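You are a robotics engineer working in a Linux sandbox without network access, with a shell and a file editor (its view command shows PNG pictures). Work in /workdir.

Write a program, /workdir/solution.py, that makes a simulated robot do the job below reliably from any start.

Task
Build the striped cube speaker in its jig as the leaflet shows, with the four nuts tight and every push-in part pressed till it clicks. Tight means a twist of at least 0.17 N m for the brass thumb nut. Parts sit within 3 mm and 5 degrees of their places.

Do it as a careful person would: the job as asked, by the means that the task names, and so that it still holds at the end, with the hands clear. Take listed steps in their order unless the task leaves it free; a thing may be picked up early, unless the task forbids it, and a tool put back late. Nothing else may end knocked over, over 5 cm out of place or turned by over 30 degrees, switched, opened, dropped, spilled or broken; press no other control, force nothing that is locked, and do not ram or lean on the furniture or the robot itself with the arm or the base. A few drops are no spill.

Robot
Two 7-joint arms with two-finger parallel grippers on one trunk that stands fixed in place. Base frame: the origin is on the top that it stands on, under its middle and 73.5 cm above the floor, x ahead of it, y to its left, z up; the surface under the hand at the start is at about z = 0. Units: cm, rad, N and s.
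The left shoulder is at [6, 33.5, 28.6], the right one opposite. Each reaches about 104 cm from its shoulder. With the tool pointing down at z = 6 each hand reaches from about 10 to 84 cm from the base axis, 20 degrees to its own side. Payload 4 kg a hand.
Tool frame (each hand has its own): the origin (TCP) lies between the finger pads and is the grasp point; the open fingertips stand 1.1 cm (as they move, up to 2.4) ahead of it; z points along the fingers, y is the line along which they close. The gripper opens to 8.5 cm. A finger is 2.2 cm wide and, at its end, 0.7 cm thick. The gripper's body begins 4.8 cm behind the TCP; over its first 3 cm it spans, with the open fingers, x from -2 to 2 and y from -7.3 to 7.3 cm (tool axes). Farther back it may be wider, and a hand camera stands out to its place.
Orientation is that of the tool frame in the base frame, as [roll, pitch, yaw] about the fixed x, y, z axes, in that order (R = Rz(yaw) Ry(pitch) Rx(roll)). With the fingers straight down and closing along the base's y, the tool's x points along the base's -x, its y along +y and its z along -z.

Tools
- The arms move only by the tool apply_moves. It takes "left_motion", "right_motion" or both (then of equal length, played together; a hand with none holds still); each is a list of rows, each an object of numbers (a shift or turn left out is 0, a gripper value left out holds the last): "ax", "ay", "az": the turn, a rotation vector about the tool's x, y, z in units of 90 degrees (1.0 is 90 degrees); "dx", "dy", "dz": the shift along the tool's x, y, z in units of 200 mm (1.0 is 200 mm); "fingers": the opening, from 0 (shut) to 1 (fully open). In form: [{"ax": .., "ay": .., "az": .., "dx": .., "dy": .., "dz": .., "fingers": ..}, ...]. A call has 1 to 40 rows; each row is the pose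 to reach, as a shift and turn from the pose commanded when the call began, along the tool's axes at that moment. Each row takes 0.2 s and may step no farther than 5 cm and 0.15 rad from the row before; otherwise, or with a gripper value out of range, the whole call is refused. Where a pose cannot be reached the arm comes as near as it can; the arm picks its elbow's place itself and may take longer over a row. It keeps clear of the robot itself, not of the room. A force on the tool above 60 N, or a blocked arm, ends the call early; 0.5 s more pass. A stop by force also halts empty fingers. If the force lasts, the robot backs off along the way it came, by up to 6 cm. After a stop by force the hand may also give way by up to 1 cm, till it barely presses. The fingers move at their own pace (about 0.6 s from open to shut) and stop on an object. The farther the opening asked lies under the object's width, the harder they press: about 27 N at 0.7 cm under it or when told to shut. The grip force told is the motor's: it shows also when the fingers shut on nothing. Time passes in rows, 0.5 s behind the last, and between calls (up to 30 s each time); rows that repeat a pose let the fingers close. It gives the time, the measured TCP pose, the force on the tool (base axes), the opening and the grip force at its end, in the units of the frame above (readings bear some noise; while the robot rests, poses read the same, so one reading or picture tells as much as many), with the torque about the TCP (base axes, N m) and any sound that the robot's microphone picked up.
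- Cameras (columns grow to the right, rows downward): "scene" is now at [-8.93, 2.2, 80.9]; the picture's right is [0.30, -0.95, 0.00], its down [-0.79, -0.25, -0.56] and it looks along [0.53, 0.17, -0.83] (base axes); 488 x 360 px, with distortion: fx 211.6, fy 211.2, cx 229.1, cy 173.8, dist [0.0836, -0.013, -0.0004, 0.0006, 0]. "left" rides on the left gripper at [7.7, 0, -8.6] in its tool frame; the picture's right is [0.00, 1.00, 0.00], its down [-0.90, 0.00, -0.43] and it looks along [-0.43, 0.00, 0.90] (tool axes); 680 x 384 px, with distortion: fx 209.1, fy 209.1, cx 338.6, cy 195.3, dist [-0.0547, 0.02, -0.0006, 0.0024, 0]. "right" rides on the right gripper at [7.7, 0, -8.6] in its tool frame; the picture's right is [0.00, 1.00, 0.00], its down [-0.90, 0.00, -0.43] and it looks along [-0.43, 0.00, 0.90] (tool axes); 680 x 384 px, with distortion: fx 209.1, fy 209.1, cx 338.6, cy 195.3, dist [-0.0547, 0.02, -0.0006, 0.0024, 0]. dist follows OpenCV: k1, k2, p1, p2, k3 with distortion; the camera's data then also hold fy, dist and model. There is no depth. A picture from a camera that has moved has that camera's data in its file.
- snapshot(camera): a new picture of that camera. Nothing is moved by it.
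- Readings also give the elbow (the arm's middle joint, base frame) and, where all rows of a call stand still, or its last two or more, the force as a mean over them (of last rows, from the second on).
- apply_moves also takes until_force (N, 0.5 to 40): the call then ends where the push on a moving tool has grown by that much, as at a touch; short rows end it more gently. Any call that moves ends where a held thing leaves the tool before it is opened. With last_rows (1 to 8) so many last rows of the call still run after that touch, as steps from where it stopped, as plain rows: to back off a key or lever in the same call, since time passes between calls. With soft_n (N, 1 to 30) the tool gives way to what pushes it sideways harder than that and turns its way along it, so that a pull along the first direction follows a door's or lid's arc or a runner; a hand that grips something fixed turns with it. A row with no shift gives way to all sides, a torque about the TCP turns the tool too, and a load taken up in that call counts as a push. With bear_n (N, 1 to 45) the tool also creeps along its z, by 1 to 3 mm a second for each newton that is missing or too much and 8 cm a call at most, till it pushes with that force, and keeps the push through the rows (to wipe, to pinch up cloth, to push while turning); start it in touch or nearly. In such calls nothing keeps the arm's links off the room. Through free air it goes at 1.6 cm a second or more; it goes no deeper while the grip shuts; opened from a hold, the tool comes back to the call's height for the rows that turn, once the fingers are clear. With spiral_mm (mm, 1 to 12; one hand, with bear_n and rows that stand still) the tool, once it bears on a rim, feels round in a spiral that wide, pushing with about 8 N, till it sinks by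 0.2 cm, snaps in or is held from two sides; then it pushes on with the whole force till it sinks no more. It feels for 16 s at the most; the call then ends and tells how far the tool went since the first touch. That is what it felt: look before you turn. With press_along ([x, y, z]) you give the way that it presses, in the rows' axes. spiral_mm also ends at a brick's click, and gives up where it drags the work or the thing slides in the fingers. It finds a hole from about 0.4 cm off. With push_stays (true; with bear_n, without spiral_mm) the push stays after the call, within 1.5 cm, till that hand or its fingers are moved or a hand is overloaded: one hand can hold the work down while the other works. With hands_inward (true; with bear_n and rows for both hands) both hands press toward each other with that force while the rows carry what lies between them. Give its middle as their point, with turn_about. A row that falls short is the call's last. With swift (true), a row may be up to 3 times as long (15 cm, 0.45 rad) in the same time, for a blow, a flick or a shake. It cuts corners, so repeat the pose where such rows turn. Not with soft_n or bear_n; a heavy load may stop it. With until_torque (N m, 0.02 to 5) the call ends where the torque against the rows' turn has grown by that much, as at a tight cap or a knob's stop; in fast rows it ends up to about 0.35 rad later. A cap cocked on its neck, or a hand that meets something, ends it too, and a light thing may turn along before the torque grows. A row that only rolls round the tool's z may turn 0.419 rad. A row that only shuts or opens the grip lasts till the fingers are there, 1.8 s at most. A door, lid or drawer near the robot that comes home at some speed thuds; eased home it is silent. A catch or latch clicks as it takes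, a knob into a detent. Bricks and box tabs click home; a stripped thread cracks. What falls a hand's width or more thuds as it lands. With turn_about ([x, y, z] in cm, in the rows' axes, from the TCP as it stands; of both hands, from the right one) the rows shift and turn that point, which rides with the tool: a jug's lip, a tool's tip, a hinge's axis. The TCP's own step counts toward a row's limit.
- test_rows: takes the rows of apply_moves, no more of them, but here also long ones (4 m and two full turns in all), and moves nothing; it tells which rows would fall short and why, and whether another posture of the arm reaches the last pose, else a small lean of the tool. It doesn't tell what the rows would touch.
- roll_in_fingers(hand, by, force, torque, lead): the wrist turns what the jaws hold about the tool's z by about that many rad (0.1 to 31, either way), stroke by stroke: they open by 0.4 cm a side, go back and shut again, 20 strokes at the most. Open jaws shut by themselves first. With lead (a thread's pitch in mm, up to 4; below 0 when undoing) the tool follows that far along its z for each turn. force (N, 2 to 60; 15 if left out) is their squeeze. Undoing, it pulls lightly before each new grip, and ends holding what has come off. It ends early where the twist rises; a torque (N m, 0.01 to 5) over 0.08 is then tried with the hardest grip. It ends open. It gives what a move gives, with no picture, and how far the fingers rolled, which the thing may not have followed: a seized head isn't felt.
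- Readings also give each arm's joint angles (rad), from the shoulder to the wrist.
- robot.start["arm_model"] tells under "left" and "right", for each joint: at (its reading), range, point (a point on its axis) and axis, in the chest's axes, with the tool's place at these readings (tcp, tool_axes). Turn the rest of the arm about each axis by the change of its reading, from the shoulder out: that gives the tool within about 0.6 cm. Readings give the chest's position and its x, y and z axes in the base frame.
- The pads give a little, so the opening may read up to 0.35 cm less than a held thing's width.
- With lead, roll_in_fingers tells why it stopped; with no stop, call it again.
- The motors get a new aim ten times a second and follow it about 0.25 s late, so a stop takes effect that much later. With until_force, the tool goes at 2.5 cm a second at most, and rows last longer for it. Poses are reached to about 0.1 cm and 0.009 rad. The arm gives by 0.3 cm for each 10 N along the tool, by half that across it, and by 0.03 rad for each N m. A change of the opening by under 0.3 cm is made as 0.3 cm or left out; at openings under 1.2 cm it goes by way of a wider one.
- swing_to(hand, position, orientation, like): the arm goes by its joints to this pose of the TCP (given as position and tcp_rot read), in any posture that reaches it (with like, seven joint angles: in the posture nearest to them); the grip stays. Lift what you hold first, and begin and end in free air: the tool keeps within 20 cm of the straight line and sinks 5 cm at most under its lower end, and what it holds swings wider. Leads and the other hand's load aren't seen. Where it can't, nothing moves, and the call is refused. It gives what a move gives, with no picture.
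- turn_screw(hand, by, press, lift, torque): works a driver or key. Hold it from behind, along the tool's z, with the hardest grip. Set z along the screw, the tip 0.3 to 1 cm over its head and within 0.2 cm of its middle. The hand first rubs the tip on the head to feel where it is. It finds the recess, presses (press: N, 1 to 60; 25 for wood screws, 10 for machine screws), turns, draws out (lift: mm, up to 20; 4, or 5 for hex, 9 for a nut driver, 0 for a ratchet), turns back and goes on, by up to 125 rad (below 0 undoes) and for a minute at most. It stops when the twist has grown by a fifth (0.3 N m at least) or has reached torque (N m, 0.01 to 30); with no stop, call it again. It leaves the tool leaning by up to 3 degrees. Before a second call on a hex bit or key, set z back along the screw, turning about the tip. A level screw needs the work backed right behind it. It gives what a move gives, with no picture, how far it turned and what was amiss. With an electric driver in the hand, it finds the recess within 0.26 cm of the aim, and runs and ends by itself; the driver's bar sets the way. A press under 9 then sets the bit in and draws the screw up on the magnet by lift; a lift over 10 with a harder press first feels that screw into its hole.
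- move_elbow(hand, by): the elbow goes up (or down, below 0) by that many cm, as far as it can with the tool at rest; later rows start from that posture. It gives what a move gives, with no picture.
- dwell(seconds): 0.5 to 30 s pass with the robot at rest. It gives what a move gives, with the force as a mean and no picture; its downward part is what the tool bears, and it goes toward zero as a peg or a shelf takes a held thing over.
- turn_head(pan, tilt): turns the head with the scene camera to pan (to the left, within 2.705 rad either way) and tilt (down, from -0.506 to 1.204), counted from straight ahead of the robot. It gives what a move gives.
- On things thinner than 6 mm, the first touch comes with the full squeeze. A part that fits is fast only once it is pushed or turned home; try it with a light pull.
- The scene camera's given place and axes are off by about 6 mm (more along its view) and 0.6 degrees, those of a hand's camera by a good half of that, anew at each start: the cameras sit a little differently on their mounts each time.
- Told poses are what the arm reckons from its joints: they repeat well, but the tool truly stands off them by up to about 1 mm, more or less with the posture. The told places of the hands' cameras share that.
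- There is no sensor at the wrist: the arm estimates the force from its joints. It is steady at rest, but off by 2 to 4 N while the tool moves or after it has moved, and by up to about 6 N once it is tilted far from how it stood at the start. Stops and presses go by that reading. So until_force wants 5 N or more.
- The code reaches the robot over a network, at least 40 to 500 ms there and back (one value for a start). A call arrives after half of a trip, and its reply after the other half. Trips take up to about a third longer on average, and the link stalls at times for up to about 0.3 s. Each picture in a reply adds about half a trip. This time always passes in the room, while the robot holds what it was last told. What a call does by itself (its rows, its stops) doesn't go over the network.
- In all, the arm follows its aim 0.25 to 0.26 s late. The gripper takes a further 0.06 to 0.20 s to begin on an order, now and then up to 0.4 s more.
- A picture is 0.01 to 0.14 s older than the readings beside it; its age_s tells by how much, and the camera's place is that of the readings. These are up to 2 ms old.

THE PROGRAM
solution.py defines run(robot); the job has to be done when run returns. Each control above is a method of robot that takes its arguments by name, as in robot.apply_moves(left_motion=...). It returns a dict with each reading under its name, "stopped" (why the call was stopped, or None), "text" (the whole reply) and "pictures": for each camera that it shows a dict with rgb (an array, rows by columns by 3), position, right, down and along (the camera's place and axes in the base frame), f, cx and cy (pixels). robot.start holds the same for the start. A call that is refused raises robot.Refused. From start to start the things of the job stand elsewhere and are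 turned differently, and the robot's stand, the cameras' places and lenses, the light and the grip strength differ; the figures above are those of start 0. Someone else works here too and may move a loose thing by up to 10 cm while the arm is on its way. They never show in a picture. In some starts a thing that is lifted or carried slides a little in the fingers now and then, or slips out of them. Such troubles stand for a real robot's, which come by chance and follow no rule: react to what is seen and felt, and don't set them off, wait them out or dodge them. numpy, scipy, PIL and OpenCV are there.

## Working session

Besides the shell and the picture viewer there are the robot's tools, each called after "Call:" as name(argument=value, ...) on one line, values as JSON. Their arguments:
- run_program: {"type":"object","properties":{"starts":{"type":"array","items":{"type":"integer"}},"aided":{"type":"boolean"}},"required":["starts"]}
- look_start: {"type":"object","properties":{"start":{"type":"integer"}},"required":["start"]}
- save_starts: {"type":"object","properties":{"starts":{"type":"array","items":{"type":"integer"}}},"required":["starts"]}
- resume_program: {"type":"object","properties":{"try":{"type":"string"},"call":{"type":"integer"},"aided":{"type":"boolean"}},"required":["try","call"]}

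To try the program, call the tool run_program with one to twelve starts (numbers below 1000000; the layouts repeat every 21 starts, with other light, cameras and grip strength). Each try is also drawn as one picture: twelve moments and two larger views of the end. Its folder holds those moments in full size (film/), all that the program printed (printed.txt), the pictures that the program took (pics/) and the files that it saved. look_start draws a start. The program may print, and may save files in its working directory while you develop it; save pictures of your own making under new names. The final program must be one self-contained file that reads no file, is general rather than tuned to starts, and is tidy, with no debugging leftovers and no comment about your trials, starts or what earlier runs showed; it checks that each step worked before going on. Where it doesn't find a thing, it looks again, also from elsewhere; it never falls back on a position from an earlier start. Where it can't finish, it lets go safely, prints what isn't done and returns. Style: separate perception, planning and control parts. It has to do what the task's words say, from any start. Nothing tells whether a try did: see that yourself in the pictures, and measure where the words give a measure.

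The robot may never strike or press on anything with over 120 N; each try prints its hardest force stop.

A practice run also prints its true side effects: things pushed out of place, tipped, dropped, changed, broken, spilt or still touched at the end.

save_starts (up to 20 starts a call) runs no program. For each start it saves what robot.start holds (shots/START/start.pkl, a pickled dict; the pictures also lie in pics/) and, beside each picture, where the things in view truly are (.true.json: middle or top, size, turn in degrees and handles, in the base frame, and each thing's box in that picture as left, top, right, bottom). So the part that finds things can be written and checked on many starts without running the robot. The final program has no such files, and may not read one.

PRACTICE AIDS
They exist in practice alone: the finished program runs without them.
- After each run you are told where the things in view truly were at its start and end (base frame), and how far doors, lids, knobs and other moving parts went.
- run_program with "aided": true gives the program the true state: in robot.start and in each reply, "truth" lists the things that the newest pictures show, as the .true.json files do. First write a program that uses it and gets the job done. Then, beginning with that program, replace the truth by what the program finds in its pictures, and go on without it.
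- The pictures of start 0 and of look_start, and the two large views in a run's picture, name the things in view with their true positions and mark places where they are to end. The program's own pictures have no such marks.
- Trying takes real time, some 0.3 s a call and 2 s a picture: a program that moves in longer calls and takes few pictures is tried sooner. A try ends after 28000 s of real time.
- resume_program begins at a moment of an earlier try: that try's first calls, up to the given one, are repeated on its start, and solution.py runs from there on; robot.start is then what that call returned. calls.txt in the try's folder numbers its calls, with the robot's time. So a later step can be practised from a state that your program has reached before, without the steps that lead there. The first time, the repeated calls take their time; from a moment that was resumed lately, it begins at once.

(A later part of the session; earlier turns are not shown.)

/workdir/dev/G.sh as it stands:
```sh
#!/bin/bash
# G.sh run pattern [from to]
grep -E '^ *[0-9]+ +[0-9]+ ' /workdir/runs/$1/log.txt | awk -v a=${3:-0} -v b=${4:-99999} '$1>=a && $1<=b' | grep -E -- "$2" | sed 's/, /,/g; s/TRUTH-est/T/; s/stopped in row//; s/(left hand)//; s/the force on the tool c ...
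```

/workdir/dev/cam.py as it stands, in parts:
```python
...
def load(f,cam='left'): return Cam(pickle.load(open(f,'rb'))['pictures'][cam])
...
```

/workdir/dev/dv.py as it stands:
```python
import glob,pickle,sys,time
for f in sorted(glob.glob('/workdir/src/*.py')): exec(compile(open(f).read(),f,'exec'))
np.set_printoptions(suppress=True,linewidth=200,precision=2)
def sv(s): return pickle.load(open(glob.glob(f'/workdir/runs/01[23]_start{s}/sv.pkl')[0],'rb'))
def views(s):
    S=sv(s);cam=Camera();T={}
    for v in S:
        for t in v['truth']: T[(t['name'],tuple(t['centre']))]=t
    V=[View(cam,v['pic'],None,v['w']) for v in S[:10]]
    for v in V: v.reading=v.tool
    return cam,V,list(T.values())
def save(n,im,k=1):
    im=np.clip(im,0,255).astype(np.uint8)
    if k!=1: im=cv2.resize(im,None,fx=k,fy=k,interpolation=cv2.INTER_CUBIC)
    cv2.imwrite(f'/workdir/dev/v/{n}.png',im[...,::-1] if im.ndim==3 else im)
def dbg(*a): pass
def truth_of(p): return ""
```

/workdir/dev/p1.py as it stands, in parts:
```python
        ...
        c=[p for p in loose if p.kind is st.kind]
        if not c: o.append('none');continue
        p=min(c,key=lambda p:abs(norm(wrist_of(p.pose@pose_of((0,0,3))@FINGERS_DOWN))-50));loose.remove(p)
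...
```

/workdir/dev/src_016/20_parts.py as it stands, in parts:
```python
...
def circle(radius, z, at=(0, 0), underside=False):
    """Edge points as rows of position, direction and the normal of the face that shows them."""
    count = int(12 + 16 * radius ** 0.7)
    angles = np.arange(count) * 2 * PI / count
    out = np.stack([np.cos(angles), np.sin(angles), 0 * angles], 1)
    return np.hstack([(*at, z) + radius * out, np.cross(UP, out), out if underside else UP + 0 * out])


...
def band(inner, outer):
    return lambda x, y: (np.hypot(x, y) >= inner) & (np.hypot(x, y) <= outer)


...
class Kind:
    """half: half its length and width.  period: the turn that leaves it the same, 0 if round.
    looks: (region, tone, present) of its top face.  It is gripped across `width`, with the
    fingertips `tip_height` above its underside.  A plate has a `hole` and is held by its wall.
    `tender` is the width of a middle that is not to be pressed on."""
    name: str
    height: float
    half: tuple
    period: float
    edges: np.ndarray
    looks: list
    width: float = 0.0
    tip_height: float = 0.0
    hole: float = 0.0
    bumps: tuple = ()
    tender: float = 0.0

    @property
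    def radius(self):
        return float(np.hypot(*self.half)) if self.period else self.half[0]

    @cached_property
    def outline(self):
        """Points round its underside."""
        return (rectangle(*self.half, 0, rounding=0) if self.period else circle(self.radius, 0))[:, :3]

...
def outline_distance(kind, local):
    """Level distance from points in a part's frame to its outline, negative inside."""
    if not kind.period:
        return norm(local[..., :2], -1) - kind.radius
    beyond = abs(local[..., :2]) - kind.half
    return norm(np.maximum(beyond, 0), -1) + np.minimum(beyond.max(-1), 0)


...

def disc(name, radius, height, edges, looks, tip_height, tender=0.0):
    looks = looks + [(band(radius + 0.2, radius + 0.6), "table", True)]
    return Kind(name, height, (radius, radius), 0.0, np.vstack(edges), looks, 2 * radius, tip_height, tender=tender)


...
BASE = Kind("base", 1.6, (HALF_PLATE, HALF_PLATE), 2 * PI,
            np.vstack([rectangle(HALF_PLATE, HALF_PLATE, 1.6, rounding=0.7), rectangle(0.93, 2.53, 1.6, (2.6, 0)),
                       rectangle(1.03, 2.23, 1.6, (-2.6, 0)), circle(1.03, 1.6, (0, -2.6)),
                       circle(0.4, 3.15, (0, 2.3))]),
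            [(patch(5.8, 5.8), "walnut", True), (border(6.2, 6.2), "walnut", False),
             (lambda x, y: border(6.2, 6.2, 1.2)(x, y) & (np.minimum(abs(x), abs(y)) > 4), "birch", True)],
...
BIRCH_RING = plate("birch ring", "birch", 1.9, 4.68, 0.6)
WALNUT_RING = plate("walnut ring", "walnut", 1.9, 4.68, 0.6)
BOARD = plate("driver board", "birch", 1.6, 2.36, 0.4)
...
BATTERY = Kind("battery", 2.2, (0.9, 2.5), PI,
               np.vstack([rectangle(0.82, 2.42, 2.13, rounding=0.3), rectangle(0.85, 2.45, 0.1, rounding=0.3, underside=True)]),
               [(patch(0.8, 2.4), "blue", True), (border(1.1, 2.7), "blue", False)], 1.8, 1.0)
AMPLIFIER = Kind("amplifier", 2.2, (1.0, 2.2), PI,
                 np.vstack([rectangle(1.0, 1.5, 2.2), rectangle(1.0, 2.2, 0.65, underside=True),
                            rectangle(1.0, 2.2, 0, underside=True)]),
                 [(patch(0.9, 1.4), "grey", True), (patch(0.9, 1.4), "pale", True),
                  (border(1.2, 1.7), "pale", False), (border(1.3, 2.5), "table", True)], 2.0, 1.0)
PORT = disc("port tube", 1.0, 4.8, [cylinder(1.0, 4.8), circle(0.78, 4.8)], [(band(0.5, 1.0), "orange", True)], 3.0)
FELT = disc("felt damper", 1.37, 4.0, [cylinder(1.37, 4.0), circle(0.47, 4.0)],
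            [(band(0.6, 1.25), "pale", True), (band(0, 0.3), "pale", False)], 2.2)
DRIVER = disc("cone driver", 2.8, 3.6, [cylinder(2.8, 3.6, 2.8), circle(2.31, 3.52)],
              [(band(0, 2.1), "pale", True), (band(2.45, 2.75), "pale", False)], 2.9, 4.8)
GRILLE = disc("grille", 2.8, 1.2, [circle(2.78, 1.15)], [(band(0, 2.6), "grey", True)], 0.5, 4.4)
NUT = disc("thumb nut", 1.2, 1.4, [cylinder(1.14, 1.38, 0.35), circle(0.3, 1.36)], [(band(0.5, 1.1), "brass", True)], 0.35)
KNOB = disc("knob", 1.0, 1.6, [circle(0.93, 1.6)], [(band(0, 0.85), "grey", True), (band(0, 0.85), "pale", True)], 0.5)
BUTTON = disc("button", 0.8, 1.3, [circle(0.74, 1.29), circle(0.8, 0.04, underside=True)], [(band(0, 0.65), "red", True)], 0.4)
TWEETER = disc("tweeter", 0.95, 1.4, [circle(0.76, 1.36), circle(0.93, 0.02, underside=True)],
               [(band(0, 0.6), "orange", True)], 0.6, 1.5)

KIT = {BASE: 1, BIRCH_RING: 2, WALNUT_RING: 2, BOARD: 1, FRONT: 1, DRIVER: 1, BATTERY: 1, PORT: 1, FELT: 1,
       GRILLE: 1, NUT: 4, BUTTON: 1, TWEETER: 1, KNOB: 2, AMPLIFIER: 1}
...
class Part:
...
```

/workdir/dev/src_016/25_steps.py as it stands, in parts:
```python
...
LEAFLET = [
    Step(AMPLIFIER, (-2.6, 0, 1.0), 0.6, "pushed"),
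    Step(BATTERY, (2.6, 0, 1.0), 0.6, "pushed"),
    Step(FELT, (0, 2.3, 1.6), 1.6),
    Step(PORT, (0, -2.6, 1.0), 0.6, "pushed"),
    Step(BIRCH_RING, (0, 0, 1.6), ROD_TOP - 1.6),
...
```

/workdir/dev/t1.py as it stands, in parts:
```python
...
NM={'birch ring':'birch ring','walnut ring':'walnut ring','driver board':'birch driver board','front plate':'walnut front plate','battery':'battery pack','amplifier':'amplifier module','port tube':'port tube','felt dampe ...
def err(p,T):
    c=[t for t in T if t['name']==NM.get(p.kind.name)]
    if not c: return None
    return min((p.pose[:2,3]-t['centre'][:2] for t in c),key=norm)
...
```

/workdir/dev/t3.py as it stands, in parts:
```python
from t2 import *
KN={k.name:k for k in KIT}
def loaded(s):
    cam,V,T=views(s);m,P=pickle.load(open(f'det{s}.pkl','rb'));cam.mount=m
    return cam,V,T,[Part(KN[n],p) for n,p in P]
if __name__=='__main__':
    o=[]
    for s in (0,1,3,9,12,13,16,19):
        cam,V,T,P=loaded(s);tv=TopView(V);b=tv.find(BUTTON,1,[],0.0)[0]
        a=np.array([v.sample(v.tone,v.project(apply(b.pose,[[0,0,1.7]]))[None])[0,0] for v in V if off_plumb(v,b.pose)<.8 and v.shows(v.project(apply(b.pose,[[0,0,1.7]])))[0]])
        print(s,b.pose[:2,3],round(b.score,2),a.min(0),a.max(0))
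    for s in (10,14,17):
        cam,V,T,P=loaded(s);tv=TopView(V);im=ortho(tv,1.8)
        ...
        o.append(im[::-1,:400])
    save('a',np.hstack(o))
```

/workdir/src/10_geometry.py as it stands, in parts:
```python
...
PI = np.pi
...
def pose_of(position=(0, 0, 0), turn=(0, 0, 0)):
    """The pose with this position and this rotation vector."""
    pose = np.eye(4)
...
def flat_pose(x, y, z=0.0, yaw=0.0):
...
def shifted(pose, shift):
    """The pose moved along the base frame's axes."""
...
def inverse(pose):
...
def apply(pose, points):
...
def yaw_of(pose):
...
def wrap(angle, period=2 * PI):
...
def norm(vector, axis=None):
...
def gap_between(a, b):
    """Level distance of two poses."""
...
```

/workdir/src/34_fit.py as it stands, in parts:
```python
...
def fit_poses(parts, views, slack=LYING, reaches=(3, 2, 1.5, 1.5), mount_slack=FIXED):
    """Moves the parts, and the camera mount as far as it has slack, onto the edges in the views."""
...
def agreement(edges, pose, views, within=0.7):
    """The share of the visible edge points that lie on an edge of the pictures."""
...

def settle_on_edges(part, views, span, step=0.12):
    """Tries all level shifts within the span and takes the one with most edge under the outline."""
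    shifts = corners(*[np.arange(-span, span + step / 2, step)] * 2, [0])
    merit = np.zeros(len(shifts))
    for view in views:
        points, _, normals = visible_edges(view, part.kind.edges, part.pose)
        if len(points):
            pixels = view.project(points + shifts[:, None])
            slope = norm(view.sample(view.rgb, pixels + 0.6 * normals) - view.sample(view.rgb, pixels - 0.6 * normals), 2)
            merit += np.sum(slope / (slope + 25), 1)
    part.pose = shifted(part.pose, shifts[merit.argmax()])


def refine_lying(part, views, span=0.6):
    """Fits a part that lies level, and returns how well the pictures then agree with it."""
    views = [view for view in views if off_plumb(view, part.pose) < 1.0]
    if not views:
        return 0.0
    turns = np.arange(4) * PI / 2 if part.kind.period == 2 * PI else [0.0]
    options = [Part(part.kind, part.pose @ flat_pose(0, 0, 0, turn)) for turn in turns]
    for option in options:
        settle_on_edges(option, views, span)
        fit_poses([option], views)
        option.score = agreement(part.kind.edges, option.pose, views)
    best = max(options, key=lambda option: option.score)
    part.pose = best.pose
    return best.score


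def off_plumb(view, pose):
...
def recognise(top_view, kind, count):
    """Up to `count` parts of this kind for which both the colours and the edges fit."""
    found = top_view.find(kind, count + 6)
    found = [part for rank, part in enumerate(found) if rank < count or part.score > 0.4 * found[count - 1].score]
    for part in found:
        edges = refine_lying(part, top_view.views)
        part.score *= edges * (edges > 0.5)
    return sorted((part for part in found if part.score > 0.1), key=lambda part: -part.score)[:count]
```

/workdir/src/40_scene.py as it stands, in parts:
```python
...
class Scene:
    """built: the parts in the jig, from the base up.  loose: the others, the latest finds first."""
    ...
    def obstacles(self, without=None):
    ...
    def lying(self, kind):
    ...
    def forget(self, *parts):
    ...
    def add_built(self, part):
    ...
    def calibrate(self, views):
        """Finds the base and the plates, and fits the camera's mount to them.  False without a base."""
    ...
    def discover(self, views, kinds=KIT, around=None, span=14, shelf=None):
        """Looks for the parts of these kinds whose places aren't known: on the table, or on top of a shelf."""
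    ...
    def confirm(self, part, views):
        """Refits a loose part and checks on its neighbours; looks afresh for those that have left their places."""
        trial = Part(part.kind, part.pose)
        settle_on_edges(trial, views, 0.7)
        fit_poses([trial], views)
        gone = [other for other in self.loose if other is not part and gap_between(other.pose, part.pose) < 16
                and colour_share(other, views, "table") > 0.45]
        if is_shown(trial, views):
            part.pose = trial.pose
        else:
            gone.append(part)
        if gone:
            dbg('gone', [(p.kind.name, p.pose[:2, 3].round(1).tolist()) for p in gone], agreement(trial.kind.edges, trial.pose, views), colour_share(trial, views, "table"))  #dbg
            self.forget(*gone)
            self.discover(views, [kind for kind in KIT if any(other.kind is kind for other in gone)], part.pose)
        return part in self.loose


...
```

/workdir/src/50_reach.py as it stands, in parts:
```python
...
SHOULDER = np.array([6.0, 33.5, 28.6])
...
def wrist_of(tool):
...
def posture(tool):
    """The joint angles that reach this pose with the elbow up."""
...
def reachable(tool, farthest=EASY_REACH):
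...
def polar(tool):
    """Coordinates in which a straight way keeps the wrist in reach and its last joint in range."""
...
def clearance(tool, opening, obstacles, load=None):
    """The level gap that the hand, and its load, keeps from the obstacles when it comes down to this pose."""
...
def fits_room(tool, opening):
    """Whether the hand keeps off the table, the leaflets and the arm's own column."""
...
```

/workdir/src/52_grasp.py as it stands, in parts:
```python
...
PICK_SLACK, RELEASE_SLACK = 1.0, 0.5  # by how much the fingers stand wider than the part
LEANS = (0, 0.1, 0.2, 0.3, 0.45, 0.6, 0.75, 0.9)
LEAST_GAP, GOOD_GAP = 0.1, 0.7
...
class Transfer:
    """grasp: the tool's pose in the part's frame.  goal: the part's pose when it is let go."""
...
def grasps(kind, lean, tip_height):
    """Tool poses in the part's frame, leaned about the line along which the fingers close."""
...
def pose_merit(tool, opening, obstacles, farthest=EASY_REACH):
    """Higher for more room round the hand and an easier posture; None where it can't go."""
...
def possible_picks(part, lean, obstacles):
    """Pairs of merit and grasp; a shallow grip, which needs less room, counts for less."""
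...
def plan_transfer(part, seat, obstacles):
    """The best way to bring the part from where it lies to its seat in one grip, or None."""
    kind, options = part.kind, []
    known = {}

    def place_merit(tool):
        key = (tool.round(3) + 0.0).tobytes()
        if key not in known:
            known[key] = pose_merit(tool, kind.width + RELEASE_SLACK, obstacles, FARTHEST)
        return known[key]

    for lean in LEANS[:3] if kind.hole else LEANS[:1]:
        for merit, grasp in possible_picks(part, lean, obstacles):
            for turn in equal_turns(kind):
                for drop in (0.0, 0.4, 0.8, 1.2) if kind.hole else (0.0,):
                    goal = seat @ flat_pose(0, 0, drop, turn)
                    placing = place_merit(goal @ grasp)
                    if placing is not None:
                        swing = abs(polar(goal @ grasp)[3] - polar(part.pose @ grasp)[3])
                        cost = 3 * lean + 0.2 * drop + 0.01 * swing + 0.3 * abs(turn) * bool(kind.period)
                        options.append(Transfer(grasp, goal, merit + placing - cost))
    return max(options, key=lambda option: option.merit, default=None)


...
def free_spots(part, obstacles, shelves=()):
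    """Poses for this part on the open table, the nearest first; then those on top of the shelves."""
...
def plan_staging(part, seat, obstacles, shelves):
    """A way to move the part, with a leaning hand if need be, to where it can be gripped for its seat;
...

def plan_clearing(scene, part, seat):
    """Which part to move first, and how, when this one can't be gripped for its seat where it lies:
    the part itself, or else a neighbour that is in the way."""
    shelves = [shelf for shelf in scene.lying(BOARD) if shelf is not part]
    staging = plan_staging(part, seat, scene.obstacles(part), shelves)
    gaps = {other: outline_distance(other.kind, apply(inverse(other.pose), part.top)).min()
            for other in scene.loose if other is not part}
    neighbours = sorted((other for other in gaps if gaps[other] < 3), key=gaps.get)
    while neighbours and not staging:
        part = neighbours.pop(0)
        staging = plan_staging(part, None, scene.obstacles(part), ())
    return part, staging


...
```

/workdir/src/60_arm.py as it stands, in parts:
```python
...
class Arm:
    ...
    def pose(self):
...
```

```bash
cd /workdir/dev; cat > q4.py <<'E'
from t1 import *
for s in map(int,sys.argv[1:]):
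    cam,V,T=views(s);S=Scene();S.camera=cam;ok=S.calibrate(V);S.discover(V)
    for p in S.loose:
        e=err(p,T)
        if e is not None and norm(e)>.25: print(s,p.kind.name,p.pose[:2,3],round(p.score,2),round(agreement(p.kind.edges,p.pose,V),2),e,[t['centre'] for t in T if t['name']==NM[p.kind.name]])
        if p.kind is KNOB: print(s,'knob',p.pose[:2,3],round(p.score,2))
    print(s,'amp',[t['centre'] for t in T if 'ampl' in t['name']])
E
python q4.py 3 9 10 14 17
```

```text
3 knob [19.81 20.6 ] 0.94
3 knob [26.07 32.24] 0.95
3 tweeter [24.   25.66] 0.41 0.63 [-0.2   0.26] [[24.2, 25.4, 0.9]]
3 amp [[42.8, 22.6, 1.1]]
9 knob [30.56 34.1 ] 0.86
9 knob [22.32 35.49] 0.89
9 tweeter [20.76 27.09] 0.63 0.72 [-0.24  0.09] [[21.0, 27.0, 0.9]]
9 amp [[38.0, 28.3, 1.1]]
10 amplifier [36.81 24.1 ] 0.15 0.68 [0.01 0.4 ] [[36.8, 23.7, 1.1]]
10 knob [36.72 23.1 ] 0.18
10 knob [14.83 24.46] 0.55
10 amp [[36.8, 23.7, 1.1]]
14 knob [36.63 26.55] 0.21
14 knob [25.12 34.9 ] 0.97
14 tweeter [20.48 26.57] 0.5 0.63 [-0.22  0.17] [[20.7, 26.4, 0.9]]
14 driver board [36.58  8.72] 0.56 0.95 [-0.22  0.12] [[36.8, 8.6, 0.8]]
14 front plate [21.58 10.55] 0.56 0.96 [-0.22  0.15] [[21.8, 10.4, 1.0]]
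14 amp [[36.8, 27.0, 1.1]]
17 knob [26.89 30.32] 0.92
17 knob [31.41 26.47] 0.94
17 birch ring [102.44  29.07] 0.57 0.96 [0.04 0.27] [[102.4, 28.8, 1.0], [84.7, 8.7, 1.0]]
17 amp [[46.9, 22.1, 1.1]]
```

```bash
cd /workdir/dev; cat > q5.py <<'E'
from t1 import *
A={}
for s in range(int(sys.argv[1]),20,2):
    cam,V,T=views(s);m,P=pickle.load(open(f'det{s}.pkl','rb'));cam.mount=m;KN={k.name:k for k in KIT}
    for n,p in P:
        A.setdefault(n,[]).append(round(float(agreement(KN[n].edges,p,[v for v in V if off_plumb(v,p)<1])),2))
for n in A: print(n,sorted(A[n])[:6])
E
python q5.py 0; python q5.py 1
```

```text
base [0.88, 0.89, 0.9, 0.91, 0.91, 0.91]
amplifier [0.58, 0.65, 0.68, 0.68, 0.75, 0.77]
knob [0.64, 0.66, 0.91, 0.92, 0.93, 0.95]
tweeter [0.59, 0.63, 0.64, 0.64, 0.69, 0.79]
button [0.78, 0.8, 0.87, 0.87, 0.9, 0.9]
thumb nut [0.85, 0.89, 0.9, 0.9, 0.9, 0.91]
grille [0.62, 0.68, 0.69, 0.72, 0.74, 0.74]
felt damper [0.8, 0.87, 0.91, 0.92, 0.92, 0.93]
port tube [0.8, 0.81, 0.9, 0.91, 0.91, 0.92]
battery [0.53, 0.81, 0.85, 0.87, 0.87, 0.88]
cone driver [0.81, 0.81, 0.85, 0.87, 0.89, 0.89]
birch ring [0.91, 0.92, 0.92, 0.92, 0.93, 0.94]
walnut ring [0.95, 0.95, 0.96, 0.96, 0.97, 0.97]
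driver board [0.95, 0.95, 0.95, 0.96, 0.96, 0.97]
front plate [0.93, 0.95, 0.95, 0.96, 0.96, 0.97]
base [0.87, 0.89, 0.9, 0.9, 0.9, 0.91]
amplifier [0.65, 0.71, 0.72, 0.74, 0.76, 0.77]
knob [0.89, 0.94, 0.95, 0.96, 0.97, 0.97]
tweeter [0.63, 0.68, 0.69, 0.69, 0.71, 0.72]
button [0.73, 0.75, 0.89, 0.91, 0.92, 0.92]
thumb nut [0.81, 0.81, 0.82, 0.86, 0.87, 0.92]
grille [0.66, 0.66, 0.72, 0.72, 0.73, 0.73]
felt damper [0.68, 0.83, 0.87, 0.9, 0.93, 0.94]
port tube [0.58, 0.81, 0.84, 0.84, 0.88, 0.89]
battery [0.78, 0.81, 0.84, 0.86, 0.88, 0.88]
cone driver [0.73, 0.81, 0.83, 0.86, 0.89, 0.89]
birch ring [0.85, 0.89, 0.9, 0.93, 0.94, 0.94]
walnut ring [0.85, 0.93, 0.95, 0.95, 0.96, 0.96]
driver board [0.85, 0.96, 0.96, 0.96, 0.96, 0.96]
front plate [0.93, 0.95, 0.96, 0.97, 0.97, 0.97]
```

```bash
cd /workdir; python - <<'E'
def sub(f,a,b,n=1):
    s=open('src/'+f).read();assert s.count(a)>=1,(f,a);open('src/'+f,'w').write(s.replace(a,b) if n==0 else s.replace(a,b,n))
sub('20_parts.py','''    `tender` is the width of a middle that is not to be pressed on."""''','''    `tender` is the width of a middle that is not to be pressed on.  At least the share `clarity`
    of its edges must show for it to be recognised."""''')
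sub('20_parts.py','    tender: float = 0.0\n','    tender: float = 0.0\n    clarity: float = 0.48\n')
sub('20_parts.py','edges, looks, tip_height, tender=0.0):','edges, looks, tip_height, **others):')
sub('20_parts.py','tip_height, tender=tender)','tip_height, **others)')
sub('20_parts.py','False)], 2.9, 4.8)','False)], 2.9, tender=4.8)')
sub('20_parts.py','True)], 0.5, 4.4)','True)], 0.5, tender=4.4)')
sub('20_parts.py','True)], 0.6, 1.5)','True)], 0.6, tender=1.5)')
sub('20_parts.py','''[circle(0.93, 1.6)], [(band(0, 0.85), "grey", True), (band(0, 0.85), "pale", True)], 0.5)''','''[circle(0.93, 1.6)],
            [(band(0, 0.85), "grey", True), (band(0, 0.85), "pale", True)], 0.5, clarity=0.78)''')
sub('34_fit.py','(edges > 0.5)','(edges > kind.clarity)')
E
cd dev; cat > q6.py <<'E'
from t1 import *
KN={k.name:k for k in KIT}
for s in range(20):
    S=sv(s);T=[t for v in S for t in v['truth']];m,P=pickle.load(open(f'det{s}.pkl','rb'));o=[]
    for n,p in P:
        if n in('battery','amplifier'):
            t=[t for t in T if t['name']==NM[n]][0];o.append(f"{n[:3]} {(p[:2,3]-t['centre'][:2]).round(2)} {wrap(np.degrees(yaw_of(p))-t['yaw'],180):.0f}")
    print(s,*o)
E
python q6.py
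```

```text
0 amp [0.08 0.01] 1 bat [0.07 0.03] -0
1 amp [ 0.03 -0.01] 0 bat [ 0.05 -0.02] 0
2 amp [ 0.07 -0.  ] 0 bat [ 0.04 -0.08] 0
3 amp [-0.06  0.13] 0 bat [-0.11  0.11] -0
4 amp [-0.07  0.1 ] 0 bat [-0.11  0.08] 0
5 amp [-0.02 -0.03] 0 bat [ 0.03 -0.03] 0
6 amp [ 0.09 -0.02] -5 bat [ 0.01 -0.01] -0
7 amp [ 0. -0.] 0 bat [-0.02 -0.02] 0
8 amp [-0.02  0.06] 0 bat [-0.06 -0.01] 0
9 amp [-0.15 -0.12] 0 bat [-0.19 -0.08] -0
10 amp [0.01 0.4 ] 1 bat [-0.05 -0.03] -0
11 amp [-0.07 -0.05] -1 bat [-0.08 -0.07] -0
12 amp [-0.07  0.01] 0 bat [-0.1  -0.05] -1
13 amp [ 0.02 -0.15] -0 bat [-0.08 -0.08] -0
14 bat [-0.2   0.07] -1
15 amp [-0.07  0.01] 0 bat [-0.01 -0.02] -0
16 amp [-0.12  0.02] 0 bat [-0.05 -0.03] 0
17 amp [-0.03  0.16] -0 bat [-0.02  0.09] 0
18 amp [-0.03 -0.02] -0 bat [-0.17  0.01] -7
19 amp [-0.04  0.08] 1 bat [-0.11  0.1 ] 1
```

```bash
cd /workdir; python - <<'E'
def sub(f,a,b,n=1):
    s=open('src/'+f).read();assert s.count(a)>=1,(f,a);open('src/'+f,'w').write(s.replace(a,b) if n==0 else s.replace(a,b,n))
sub('34_fit.py','''def refine_lying(part, views, span=0.6):
    """Fits a part that lies level, and returns how well the pictures then agree with it."""
''','''def refine_lying(part, views, quarters=True):
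    """Fits a part that lies level, and returns how well the pictures then agree with it.
    With `quarters` it is also open which side of a square part is which."""
''')
sub('34_fit.py','''    turns = np.arange(4) * PI / 2 if part.kind.period == 2 * PI else [0.0]
''','''    turns = {PI: (0, -0.12, 0.12), 2 * PI: np.arange(4 if quarters else 1) * PI / 2}.get(part.kind.period, [0])
''')
sub('34_fit.py','settle_on_edges(option, views, span)','settle_on_edges(option, views)')
sub('34_fit.py','def settle_on_edges(part, views, span, step=0.12):','def settle_on_edges(part, views, span=0.72, step=0.12):')
sub('40_scene.py','''        settle_on_edges(trial, views, 0.7)
        fit_poses([trial], views)
''','''        refine_lying(trial, views, quarters=False)
''')
s=open('dev/p1.py').read()
s=s.replace("if not c: o.append('none');continue","if not c: o.append('none');continue")
open('dev/p1.py','w').write(s)
E
./build.sh; cd dev; (python t1.py 0 2 4 6 8 10 12 14 16 18 > /tmp/a1 2>&1 &  python t1.py 1 3 5 7 9 11 13 15 17 19 > /tmp/a2 2>&1; wait); cat /tmp/a1 /tmp/a2 | grep -E 'MISS|BAD|Err|Trace' | cut -c1-170; python q6.py | grep -E '^(6|18|10|14) '; (python p1.py 0 2 4 6 8 10 12 14 16 18 > /tmp/a1 2>&1 &  python p1.py 1 3 5 7 9 11 13 15 17 19 > /tmp/a2 2>&1; wait); cat /tmp/a1 /tmp/a2 | cut -c1-250
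```

```text
1682 lines
10 True cone 0.82 batt 0.74 port 0.44 felt 0.57 gril 0.78 thum 0.55 butt 0.60 twee 0.76 knob 0.55 MISS ampl 0.43 12
14 True  BAD  BAD cone 0.81 batt 0.71 port 0.41 felt 0.65 gril 0.70 thum 0.68 butt 0.53 twee 0.51 BAD knob 0.97 MISS ampl 0.43 14
3 True cone 0.84 batt 0.69 port 0.37 felt 0.62 gril 0.66 thum 0.64 butt 0.56 twee 0.41 BAD knob 0.94 ampl 0.45 13
9 True cone 0.64 batt 0.61 port 0.27 felt 0.46 gril 0.60 thum 0.66 butt 0.42 twee 0.62 BAD knob 0.87 ampl 0.30 12
17 True  BAD cone 0.85 batt 0.65 port 0.46 felt 0.67 gril 0.65 thum 0.67 butt 0.56 twee 0.70 knob 0.92 ampl 0.37 13
6 amp [ 0.01 -0.06] 0 bat [ 0.01 -0.01] -0
10 amp [0.04 0.02] -0 bat [-0.05 -0.03] -0
14 amp [-0.17  0.02] 0 bat [-0.2   0.07] -1
18 amp [-0.03 -0.02] -0 bat [0.01 0.03] -0
0 6 ampli tight 0.20|batte tight 0.20|fe l0.1>(36,26,0)|R1 drop 1.2 gap 1.82|bi l0.6>(82,29,0)|wa l0.8>(80,16,0)|kn l0.1>(36,34,0)|kn l0.2>(34,28,0)|tw l0.5>(34,28,0)
2 6 ampli tight 0.20|batte tight 0.20|fe l0.1>(34,28,0)|R1 drop 1.2 gap 1.82|bi l0.6>(82,26,0)|wa l0.8>(80,16,0)|th l0.1>(34,28,0)|kn l0.3>(34,28,0)|kn l0.6>(24,11,0)|tw l0.3>(32,22,0)
4 5 ampli tight 0.20|batte tight 0.20|R1 drop 1.2 gap 1.82|bi l0.5>(82,26,0)|wa l0.8>(80,16,0)|th l0.1>(36,34,0)|kn l0.3>(34,28,0)|kn l0.5>(32,22,0)|tw l0.2>(36,34,0)
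6 5 ampli tight 0.20|batte tight 0.20|fe l0.1>(40,28,0)|R1 drop 1.2 gap 1.82|bi l0.5>(82,29,0)|wa l0.6>(80,14,0)|th l0.1>(34,28,0)|kn l0.1>(36,34,0)|kn l0.5>(26,12,0)|tw l0.2>(30,17,0)
8 5 ampli tight 0.20|batte tight 0.20|fe l0.2>(36,28,0)|R1 drop 1.2 gap 0.69|bi l0.6>(82,26,0)|wa l0.8>(80,16,0)|kn l0.3>(34,28,0)|kn l0.5>(24,11,0)|tw l0.3>(32,22,0)|grill picktight 0.12
10 5 ampli tight 0.20|batte tight 0.20|fe l0.3>(34,24,0)|R1 drop 1.2 gap 1.82|bi l0.6>(82,28,0)|wa l0.6>(80,14,0)|kn l0.5>(24,11,0)|none|tw l0.1>(36,34,0)
12 5 ampli tight 0.20|ba l0.4>(44,23,0)|batte tight 0.20|R1 drop 1.2 gap 1.82|bi l0.5>(82,29,0)|wa l0.7>(80,16,0)|th l0.1>(36,34,0)|kn l0.3>(34,28,0)|kn l0.5>(34,28,0)|tw l0.2>(30,17,0)
14 5 ampli tight 0.20|batte tight 0.20|R1 drop 1.2 gap 1.82|bi l0.5>(82,28,0)|wa l0.7>(80,16,0)|th l0.1>(36,34,0)|kn l0.2>(36,34,0)|none|tw l0.3>(32,22,0)
16 5 ampli tight 0.20|ampli picktight 0.24|batte tight 0.20|fe l0.2>(34,28,0)|R1 drop 1.2 gap 1.82|bi l0.6>(82,29,0)|wa l0.8>(80,16,0)|kn l0.5>(24,11,0)|kn l0.6>(34,28,0)|tw l0.5>(32,22,0)
18 6 ampli tight 0.20|batte tight 0.20|R1 drop 1.2 gap 1.82|bi l0.5>(82,26,0)|wa l0.8>(80,16,0)|kn l0.3>(32,22,0)|kn l0.5>(32,22,0)|tw l0.1>(34,28,0)|gr l0.1>(54,26,0)
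1 6 ampli tight 0.20|batte tight 0.20|fe l0.1>(34,28,0)|R1 drop 1.2 gap 1.82|bi l0.5>(82,28,0)|wa l0.8>(80,16,0)|th l0.1>(34,28,0)|kn l0.3>(26,12,0)|kn l0.5>(32,22,0)|tw l0.1>(36,34,0)
3 5 ampli tight 0.20|batte tight 0.20|fe l0.1>(34,24,0)|R1 drop 1.2 gap 1.82|birch picktight 0.23|bi l0.6>(82,28,0)|wa l0.9>(82,23,0)|kn l0.2>(34,28,0)|kn l0.2>(26,12,0)|tw l0.2>(32,22,0)
5 6 ampli tight 0.20|batte tight 0.20|R1 drop 1.2 gap 1.82|bi l0.6>(82,29,0)|wa l0.7>(80,16,0)|th l0.2>(34,28,0)|bu l0.6>(64,24,0)|kn l0.1>(26,12,0)|kn l0.5>(24,11,0)|gr l0.2>(56,26,0)
7 5 batte tight 0.20|R1 drop 1.2 gap 0.69|bi l0.5>(82,28,0)|wa l0.6>(80,14,0)|th l0.2>(36,34,0)|kn l0.2>(34,28,0)|kn l0.2>(30,17,0)|tw l0.5>(32,22,0)
9 5 ampli tight 0.20|batte tight 0.20|fe l0.1>(38,30,0)|R1 drop 1.2 gap 1.82|bi l0.6>(82,26,0)|wa l0.7>(80,16,0)|th l0.1>(34,28,0)|kn l0.1>(36,34,0)|kn l0.3>(36,34,0)|tw l0.3>(32,22,0)
11 5 ampli tight 0.20|batte tight 0.20|fe l0.2>(32,22,0)|R1 drop 1.2 gap 1.82|bi l0.5>(82,28,0)|wa l0.6>(80,14,0)|th l0.1>(34,28,0)|kn l0.1>(34,28,0)|kn l0.5>(34,28,0)|tw l0.5>(24,11,0)
13 4 ampli tight 0.20|batte tight 0.20|R1 drop 1.2 gap 1.82|bi l0.8>(82,28,0)|wa l0.6>(82,22,0)|kn l0.1>(34,28,0)|kn l0.2>(32,22,0)
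15 5 ampli tight 0.20|batte tight 0.20|R1 drop 1.2 gap 1.82|bi l0.8>(82,28,0)|wa l0.8>(82,23,0)|kn l0.1>(34,28,0)|kn l0.2>(34,28,0)|tw l0.1>(36,34,0)
17 3 ampli tight 0.20|batte tight 0.20|bi l0.3>(53,12,2)|R1 drop 1.2 gap 1.82|birch FAIL|wa l0.9>(82,29,0)|kn l0.2>(34,26,0)
19 5 ampli tight 0.20|batte tight 0.20|fe l0.1>(34,28,0)|R1 drop 1.2 gap 1.82|bi l0.6>(82,29,0)|wa l0.7>(80,16,0)|th l0.1>(36,34,0)|kn l0.3>(36,34,0)|kn l0.3>(32,22,0)|tw l0.5>(22,10,0)
```

```bash
cd /workdir/dev; cat > q7.py <<'E'
from t3 import *
m,P=pickle.load(open('det17.pkl','rb'));P=[Part(KN[n],p) for n,p in P]
for p in P:
    if p.kind.hole or p.kind in (BASE,DRIVER): print(p.kind.name,p.pose[:2,3],round(yaw_of(p.pose),2))
p=max(P,key=lambda p:p.pose[0,3]+p.pose[1,3]);gone=[AMPLIFIER,BATTERY,FELT,PORT]
ob=np.vstack([q.top for q in P if q is not p and q.kind not in gone and not(q.kind is BIRCH_RING) and not(q.kind is WALNUT_RING and q.pose[0,3]<90)])
for lean in (.6,.75,.9,1.0,1.1):
    for g in grasps(p.kind,lean,p.kind.tip_height):
        t=p.pose@g
        if norm(wrist_of(t))<75: print(lean,t[:3,3],round(norm(wrist_of(t)),1),posture(t),round(polar(t)[3],2),reachable(t),fits_room(t,2.3),round(clearance(t,2.32,ob),2))
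E
python q7.py; cd ..; dev/G.sh 016_start17 'staging|transfer (birch|walnut)'
```

```text
base [67.02 12.19] 0.0
cone driver [72.09 24.4 ] -0.0
birch ring [84.74  8.92] 0.1
birch ring [102.44  29.07] -0.15
walnut ring [83.93 28.31] 0.1
walnut ring [100.36  13.93] -0.13
driver board [53.23 12.28] 0.03
front plate [28.   14.02] 0.02
0.75 [100.71  23.93   2.83] 74.2 [ 0.09  1.61  0.    0.   -0.06  0.78 -3.05] -0.15 False True 0.83
0.75 [100.71  23.93   2.83] 74.2 [ 0.09  1.61  0.    0.   -0.06  0.78  0.09] -3.29 False True 0.83
0.9 [102.32  34.49   2.67] 72.8 [-0.06  1.54  0.    0.29 -0.39  0.46 -2.66] -0.15 False False 8.34
0.9 [100.73  23.93   2.67] 71.3 [ 0.08  1.45  0.    0.5  -0.18  0.3  -2.93] -0.15 False False 0.21
0.9 [100.73  23.93   2.67] 71.3 [ 0.08  1.45  0.    0.5  -0.18  0.3   0.21] -3.29 True True 0.21
0.9 [102.32  34.49   2.67] 72.8 [-0.06  1.54  0.    0.29 -0.39  0.46  0.49] -3.29 False True 8.34
1.0 [102.42  34.48   2.53] 71.4 [-0.07  1.5   0.    0.48 -0.83  0.25 -2.21] -0.15 True False 7.55
1.0 [100.82  23.92   2.53] 69.9 [ 0.08  1.43  0.    0.64 -0.68  0.09 -2.43] -0.15 True False -0.17
1.0 [100.82  23.92   2.53] 69.9 [ 0.08  1.43  0.    0.64 -0.68  0.09  0.71] -3.29 True True -0.17
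1.0 [102.42  34.48   2.53] 71.4 [-0.07  1.5   0.    0.48 -0.83  0.25  0.93] -3.29 True True 7.91
1.1 [102.63  34.44   2.37] 70.6 [-0.07  1.5   0.    0.58  1.46 -0.2   1.79] -0.15 False False 7.29
1.1 [101.03  23.89   2.37] 69.0 [ 0.08  1.45  0.    0.71  0.5  -0.13  2.68] -0.15 True False -0.58
1.1 [101.03  23.89   2.37] 69.0 [ 0.08  1.45  0.    0.71  0.5  -0.13 -0.46] -3.29 True True -0.58
1.1 [102.63  34.44   2.37] 70.6 [-0.07  1.5   0.    0.58  1.46 -0.2  -1.35] -3.29 False True 7.5
 108 209 staging birch ring [84.73,8.93] -> [53.24,12.28,1.6] -0.209
 121 230 transfer birch ring [53.24,12.18] merit 1.240 drop 1.200 turn 0.004 at [-5.34,0.0]
 142 267 transfer walnut ring [83.94,28.33] merit 0.381 drop 0.000 turn 1.580 at [-0.34,5.34]
 164 304 staging birch ring [102.45,29.09] -> [53.24,12.28,1.6] -1.303
 177 329 transfer birch ring [53.35,12.27] merit 1.497 drop 0.000 turn 0.006 at [-5.34,0.0]
 197 362 staging walnut ring [100.35,13.94] -> [82.0,29.0,0.0] 1.068
 209 382 transfer walnut ring [81.99,28.89] merit 1.434 drop 0.000 turn 0.006 at [-5.34,0.0]
```

```bash
cd /workdir/dev; cat >> q7.py <<'E'
print('---')
sh=[q for q in P if q.kind is BOARD];seat=P[0].pose@pose_of((0,0,5.4))
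ob=np.vstack([ob]+[Part(BIRCH_RING,P[0].pose@pose_of((0,0,3.5))).top])
for lean in LEANS:
  for m,g in possible_picks(p,lean,ob):
    print(lean,m,(p.pose@g)[:3,3])
    for pose in free_spots(p,ob,sh):
        t=pose@g;print('  ',pose[:3,3],round(yaw_of(pose),1),pose_merit(t,p.kind.width+PICK_SLACK,ob),reachable(t),fits_room(t,2.3),posture(t),round(norm(wrist_of(t)),1),round(clearance(t,2.32,ob),2))
E
python q7.py | sed -n '/---/,$p' | head -20;  W=220 Q=1 ./G.sh 016_start17 '#' 164 176 | cut -c1-150
```

```text
---
0.9 0.19860076812581015 [100.73  23.93   2.67]
   [88. 29.  0.] 0.0 0.7398916852162164 True True [ 0.17  1.13  0.    1.34 -0.55 -0.26  0.43] 58.0 1.87
   [88.  27.5  0. ] 0.0 0.3606149631950333 True True [ 0.2   1.13  0.    1.33 -0.64 -0.26  0.5 ] 58.3 0.37
   [88. 26.  0.] 0.0 None True True [ 0.22  1.14  0.    1.31 -0.73 -0.26  0.57] 58.6 -1.14
   [86. 29.  0.] 0.0 0.3279005436937567 True True [ 0.18  1.1   0.    1.42 -0.47 -0.31  0.34] 56.1 0.33
   [86.  27.5  0. ] 0.0 0.35744163165937404 True True [ 0.2   1.11  0.    1.41 -0.55 -0.31  0.4 ] 56.4 0.36
   [86. 26.  0.] 0.0 None True True [ 0.23  1.11  0.    1.4  -0.62 -0.31  0.46] 56.7 -1.14
   [86.  24.5  0. ] 0.0 None True True [ 0.26  1.12  0.    1.38 -0.7  -0.31  0.52] 57.0 -2.64
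   [86. 23.  0.] 0.0 None True True [ 0.28  1.12  0.    1.37 -0.78 -0.31  0.58] 57.4 -3.97
   [86.  21.5  0. ] 0.0 None True True [ 0.31  1.13  0.    1.35 -0.86 -0.32  0.64] 57.9 -4.04
   [84. 29.  0.] 0.0 None True True [ 0.18  1.08  0.    1.51 -0.42 -0.36  0.28] 54.1 -0.27
   [84.  27.5  0. ] 0.0 None True True [ 0.21  1.08  0.    1.49 -0.49 -0.36  0.33] 54.4 -0.27
   [84. 26.  0.] 0.0 None True True [ 0.24  1.08  0.    1.48 -0.55 -0.36  0.38] 54.7 -1.14
   [86. 20.  0.] 0.0 None True True [ 0.33  1.14  0.    1.33 -0.95 -0.32  0.71] 58.3 -2.87
   [84.  24.5  0. ] 0.0 None True True [ 0.27  1.09  0.    1.47 -0.62 -0.36  0.43] 55.1 -2.03
   [84. 23.  0.] 0.0 None True True [ 0.29  1.09  0.    1.45 -0.7  -0.36  0.48] 55.5 -2.16
   [86.  18.5  0. ] 0.0 None False True [ 0.36  1.14  0.    1.3  -1.03 -0.32  0.78] 58.8 -1.36
   [84.  21.5  0. ] 0.0 None True True [ 0.32  1.1   0.    1.43 -0.77 -0.36  0.54] 56.0 -2.16
   [86. 17.  0.] 0.0 None False True [ 0.38  1.15  0.    1.28 -1.11 -0.33  0.84] 59.4 -0.94
 165 310 # apply 21 [95.52,24.77,18.41] w 2.510 F [1.2,2.0,1.9] T -0.320 q [-0.04,1.08,-0.29,0.89,0.4,0.31,-0.17] 
 166 312 # apply 6 [95.62,24.81,6.59] w 2.510 F [1.7,2.2,2.2] T -0.360 q [-0.0,1.23,-0.18,0.93,0.4,0.1,-0.21] 
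 168 313 # apply 3 [98.62,24.18,4.41] w 2.510 F [1.5,2.6,2.2] T -0.490 q [-0.0,1.36,-0.26,0.7,0.42,0.22,-0.15] 
 169 315 # apply 7 until_f=6.0 [100.62,23.79,2.59] w 2.510 F [1.4,1.2,1.3] T -0.230 q [0.01,1.47,-0.32,0.5,0.41,0.3,-0.08] 
 170 316 # apply 1 [100.65,23.79,2.73] w 1.320 F [1.6,1.3,3.1] T -0.400 q [0.01,1.47,-0.32,0.5,0.41,0.3,-0.08] 
 172 317 # apply 3 [100.67,23.83,4.18] w 1.320 F [1.3,2.2,-0.5] T -0.450 q [0.01,1.44,-0.32,0.51,0.41,0.31,-0.08] 
 173 322 # apply 21 [58.98,5.48,17.4] w 1.320 F [2.2,1.6,0.9] T -0.460 q [1.39,0.77,0.96,2.05,0.09,-0.14,-0.89] 
 174 325 # apply 11 [52.43,6.94,5.33] w 1.320 F [1.3,1.4,1.3] T -0.190 q [1.48,1.09,0.9,2.24,-0.06,-0.45,-1.08] 
 175 326 # apply 3 until_f=6.0 [52.5,6.95,4.53] w 1.320 F [1.3,1.7,6.5] T -0.280 q [1.48,1.11,0.89,2.23,-0.08,-0.46,-1.08] 
 176 328 # apply 1 [52.51,6.97,4.53] w 2.510 F [1.5,1.1,2.6] T -0.220 q [1.47,1.11,0.89,2.23,-0.08,-0.46,-1.08] 
```

```bash
cd /workdir/dev; python q7.py | sed -n '/---/,$p' | tail -3; python - <<'E'
from t3 import *
m,P=pickle.load(open('det17.pkl','rb'));P=[Part(KN[n],p) for n,p in P]
p=max(P,key=lambda p:p.pose[0,3]+p.pose[1,3]);gone=[AMPLIFIER,BATTERY,FELT,PORT]
ob=np.vstack([q.top for q in P if q is not p and q.kind not in gone and not(q.kind is BIRCH_RING) and not(q.kind is WALNUT_RING and q.pose[0,3]<90)])
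sh=[q for q in P if q.kind is BOARD];seat=P[0].pose@pose_of((0,0,5.4))
for extra in ([],[Part(BIRCH_RING,P[0].pose@pose_of((0,0,3.5))).top]):
    o=np.vstack([ob]+extra);g=plan_staging(p,seat,o,sh);print(g and (g.goal[:3,3],g.merit))
    q=Part(BIRCH_RING,flat_pose(*sh[0].pose[:2,3],1.6));print([(l,len(possible_picks(q,l,o))) for l in LEANS[:3]],plan_transfer(q,seat,o))
E
```

```text
   [82.   9.5  0. ] -1.6 None True True [-0.02  1.44  0.    0.53 -0.94  1.34  1.9 ] 71.0 -2.25
   [82.  8.  0.] -1.6 None True True [ 0.    1.44  0.    0.53 -0.94  1.32  1.89] 71.0 -2.26
   [53.23 12.28  1.6 ] 0.0 0.4879303765574993 True True [ 0.88  0.89  0.    2.19 -0.91 -0.87  0.05] 34.9 0.49
None
[(0, 4), (0.1, 10), (0.2, 8)] Transfer(grasp=array([[ 0.  ,  1.  ,  0.  , -5.34],
       [ 1.  , -0.  ,  0.  ,  0.  ],
       [ 0.  ,  0.  , -1.  ,  3.1 ],
       [ 0.  ,  0.  ,  0.  ,  1.  ]]), goal=array([[ 1.  , -0.  ,  0.  , 67.02],
       [ 0.  ,  1.  , -0.  , 12.19],
       [-0.  ,  0.  ,  1.  ,  5.4 ],
       [ 0.  ,  0.  ,  0.  ,  1.  ]]), merit=np.float64(1.4987756898233244))
None
[(0, 2), (0.1, 6), (0.2, 5)] Transfer(grasp=array([[ 0.  ,  1.  ,  0.  , -5.34],
       [ 1.  , -0.  ,  0.  ,  0.  ],
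       [ 0.  ,  0.  , -1.  ,  3.1 ],
       [ 0.  ,  0.  ,  0.  ,  1.  ]]), goal=array([[ 1.  , -0.  ,  0.  , 67.02],
       [ 0.  ,  1.  , -0.  , 12.19],
       [-0.  ,  0.  ,  1.  ,  5.4 ],
       [ 0.  ,  0.  ,  0.  ,  1.  ]]), merit=np.float64(1.4987756898233244))
```

```bash
cd /workdir; python - <<'E'
def sub(f,a,b,n=1):
    s=open('src/'+f).read();assert s.count(a)>=1,(f,a);open('src/'+f,'w').write(s.replace(a,b) if n==0 else s.replace(a,b,n))
s=open('src/52_grasp.py').read()
a=s.index('    kind, options = part.kind, []\n    picks = [(merit - lean');b=s.index('def plan_clearing')
s=s[:a]+'''    kind, options, roomy = part.kind, [], 0
    picks = [(merit - lean, grasp) for lean in LEANS for merit, grasp in possible_picks(part, lean, obstacles)]
    picks = sorted(picks, key=lambda pair: -pair[0])[:6]
    for pose in free_spots(part, obstacles, shelves) if picks else ():
        placings = [(merit, pose_merit(pose @ grasp, kind.width + PICK_SLACK, obstacles), grasp) for merit, grasp in picks]
        placings = [placing for placing in placings if placing[1] is not None]
        if not placings:
            continue
        merit, placing, grasp = max(placings, key=lambda placing: placing[0] + placing[1])
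        onward = Transfer(grasp, pose, 0) if seat is None else plan_transfer(Part(kind, pose), seat, obstacles)
        if onward:
            cost = 0.01 * gap_between(pose, part.pose) + pose[2, 3]
            options.append(Transfer(grasp, pose, merit + placing + onward.merit - cost))
            roomy += placing > 0.5
        if roomy > (25 if kind.hole else 2):
            break
    return max(options, key=lambda option: option.merit, default=None)


'''+s[b:]
s=s.replace('0.6, 0.75, 0.9)','0.6, 0.75, 0.9, 1.0)')
open('src/52_grasp.py','w').write(s)
E
cat > dev/p2.py <<'E'
"""planner under noise + mover: p2.py seed0 n"""
from t3 import *
def gap(a,b): return min(outline_distance(a.kind,apply(inverse(a.pose),b.top)).min(),outline_distance(b.kind,apply(inverse(b.pose),a.top)).min())
def trial(s,rng,verbose=False):
    m,P=pickle.load(open(f'det{s}.pkl','rb'));P=[Part(KN[n],shifted(p,(*rng.normal(0,.1,2),0))) for n,p in P];S=Scene();S.built=P[:1];S.loose=P[1:];o=[];bad=False
    when=rng.choice([0,0,0,*range(20)]);worst=0
    for i,st in enumerate(LEAFLET):
        for k in range(5):
            c=S.lying(st.kind)
            if not c: break
            p=min(c,key=lambda part: max(0, abs(gap_between(part.pose, pose_of(SHOULDER)) - 48) - 18))
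            if i==when and k==0:
                for _ in range(200):
                    a=rng.uniform(0,2*PI);d=rng.uniform(3,10);q=Part(p.kind,shifted(p.pose,(d*np.cos(a),d*np.sin(a),0))@flat_pose(0,0,0,rng.uniform(-.4,.4)));t=q.top
                    if t[:,1].min()>3.5 and t[:,1].max()<38 and q.pose[0,3]<102 and gap_between(q.pose,pose_of(SHOULDER))>13 and all(gap(q,x)>1 for x in S.built+S.loose if x is not p): p.pose=q.pose;o.append(f'[moved {p.kind.name} {q.pose[:2,3].round(0)}]');break
            seat=S.seat(st);t0=time.time();t=plan_transfer(p,seat,S.obstacles(p))
            if t:
                if t.merit<-.2: o.append(f'{p.kind.name[:5]} merit {t.merit:.1f}')
                break
            q,g=plan_clearing(S,p,seat);worst=max(worst,time.time()-t0)
            if not g or k==3: o.append(p.kind.name+' FAIL');bad=True;break
            if q is not p: o.append(f'clear {q.kind.name[:5]} for {p.kind.name[:5]}')
            q.pose=g.goal
        if not c: continue
        S.forget(p);p.pose=S.seat(st);S.add_built(p)
    if bad or len(o)>1 or worst>8: print(s,*o,f'{worst:.0f}s',flush=True)
    return bad
a,n=map(int,sys.argv[1:3]);print('fails',sum(trial(k%20,np.random.default_rng(k)) for k in range(a,a+n)),'of',n)
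E
cd dev; (timeout 550 python p2.py 0 50 > /tmp/a1 2>&1 &  timeout 550 python p2.py 50 50 > /tmp/a2 2>&1; wait); cat /tmp/a1 /tmp/a2 | cut -c1-200
```

```text
fails 0 of 50
8 [moved thumb nut [28. 31.]] grill merit -0.2 2s
12 battery FAIL [moved walnut ring [75. 28.]] 2s
8 [moved walnut ring [101.  13.]] grill merit -0.2 2s
12 battery FAIL [moved knob [23. 37.]] 2s
fails 2 of 50
```

```bash
cd /workdir/dev; cat > q8.py <<'E'
from t3 import *
m,P=pickle.load(open('det12.pkl','rb'));P=[Part(KN[n],p) for n,p in P]
for p in P:
    if p.kind in (BATTERY,AMPLIFIER,BASE): print(p.kind.name,p.pose[:2,3],round(yaw_of(p.pose),2))
b=[p for p in P if p.kind is BATTERY][0]
for p in P:
    if gap_between(p.pose,b.pose)<13: print(' ',p.kind.name,p.pose[:2,3])
ob=np.vstack([q.top for q in P if q is not b and q.kind is not AMPLIFIER])
for lean in LEANS: print(lean,[(round(m,2),round(polar(b.pose@g)[3],1),g[2,3].round(1)) for m,g in possible_picks(b,lean,ob)])
seat=P[0].pose@pose_of(LEAFLET[1].spot);ob=np.vstack([ob,Part(AMPLIFIER,P[0].pose@pose_of(LEAFLET[0].spot)).top])
for h in (1.0,1.65):
  for g in grasps(BATTERY,0,h): t=seat@g;print(h,round(polar(t)[3],1),reachable(t),fits_room(t,2.3),round(clearance(t,2.3,ob),2))
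E
python q8.py; grep -n "battery" <(./G.sh 016_start12 'staging|transfer')
```

```text
base [56.91 12.02] 0.0
amplifier [35.83 22.99] -0.07
battery [47.   16.25] -0.12
  base [56.91 12.02]
  grille [52.56 26.8 ]
  battery [47.   16.25]
  driver board [36.54 12.08]
0 []
0.1 []
0.2 []
0.3 []
0.45 [(np.float64(0.21), np.float64(-1.7), np.float64(3.2))]
0.6 []
0.75 []
0.9 []
1.0 []
1.0 -1.6 True True 0.2
1.0 -4.7 True True 0.2
1.65 -1.6 True True 0.82
1.65 -4.7 True True 0.82
2: 54 130 staging battery [47.0,16.26] -> [44.0,23.0,0.0] 0.535
3: 65 146 transfer battery [44.1,22.97] merit 0.934 drop 0.000 turn -0.001 at [0.0,0.0]
```

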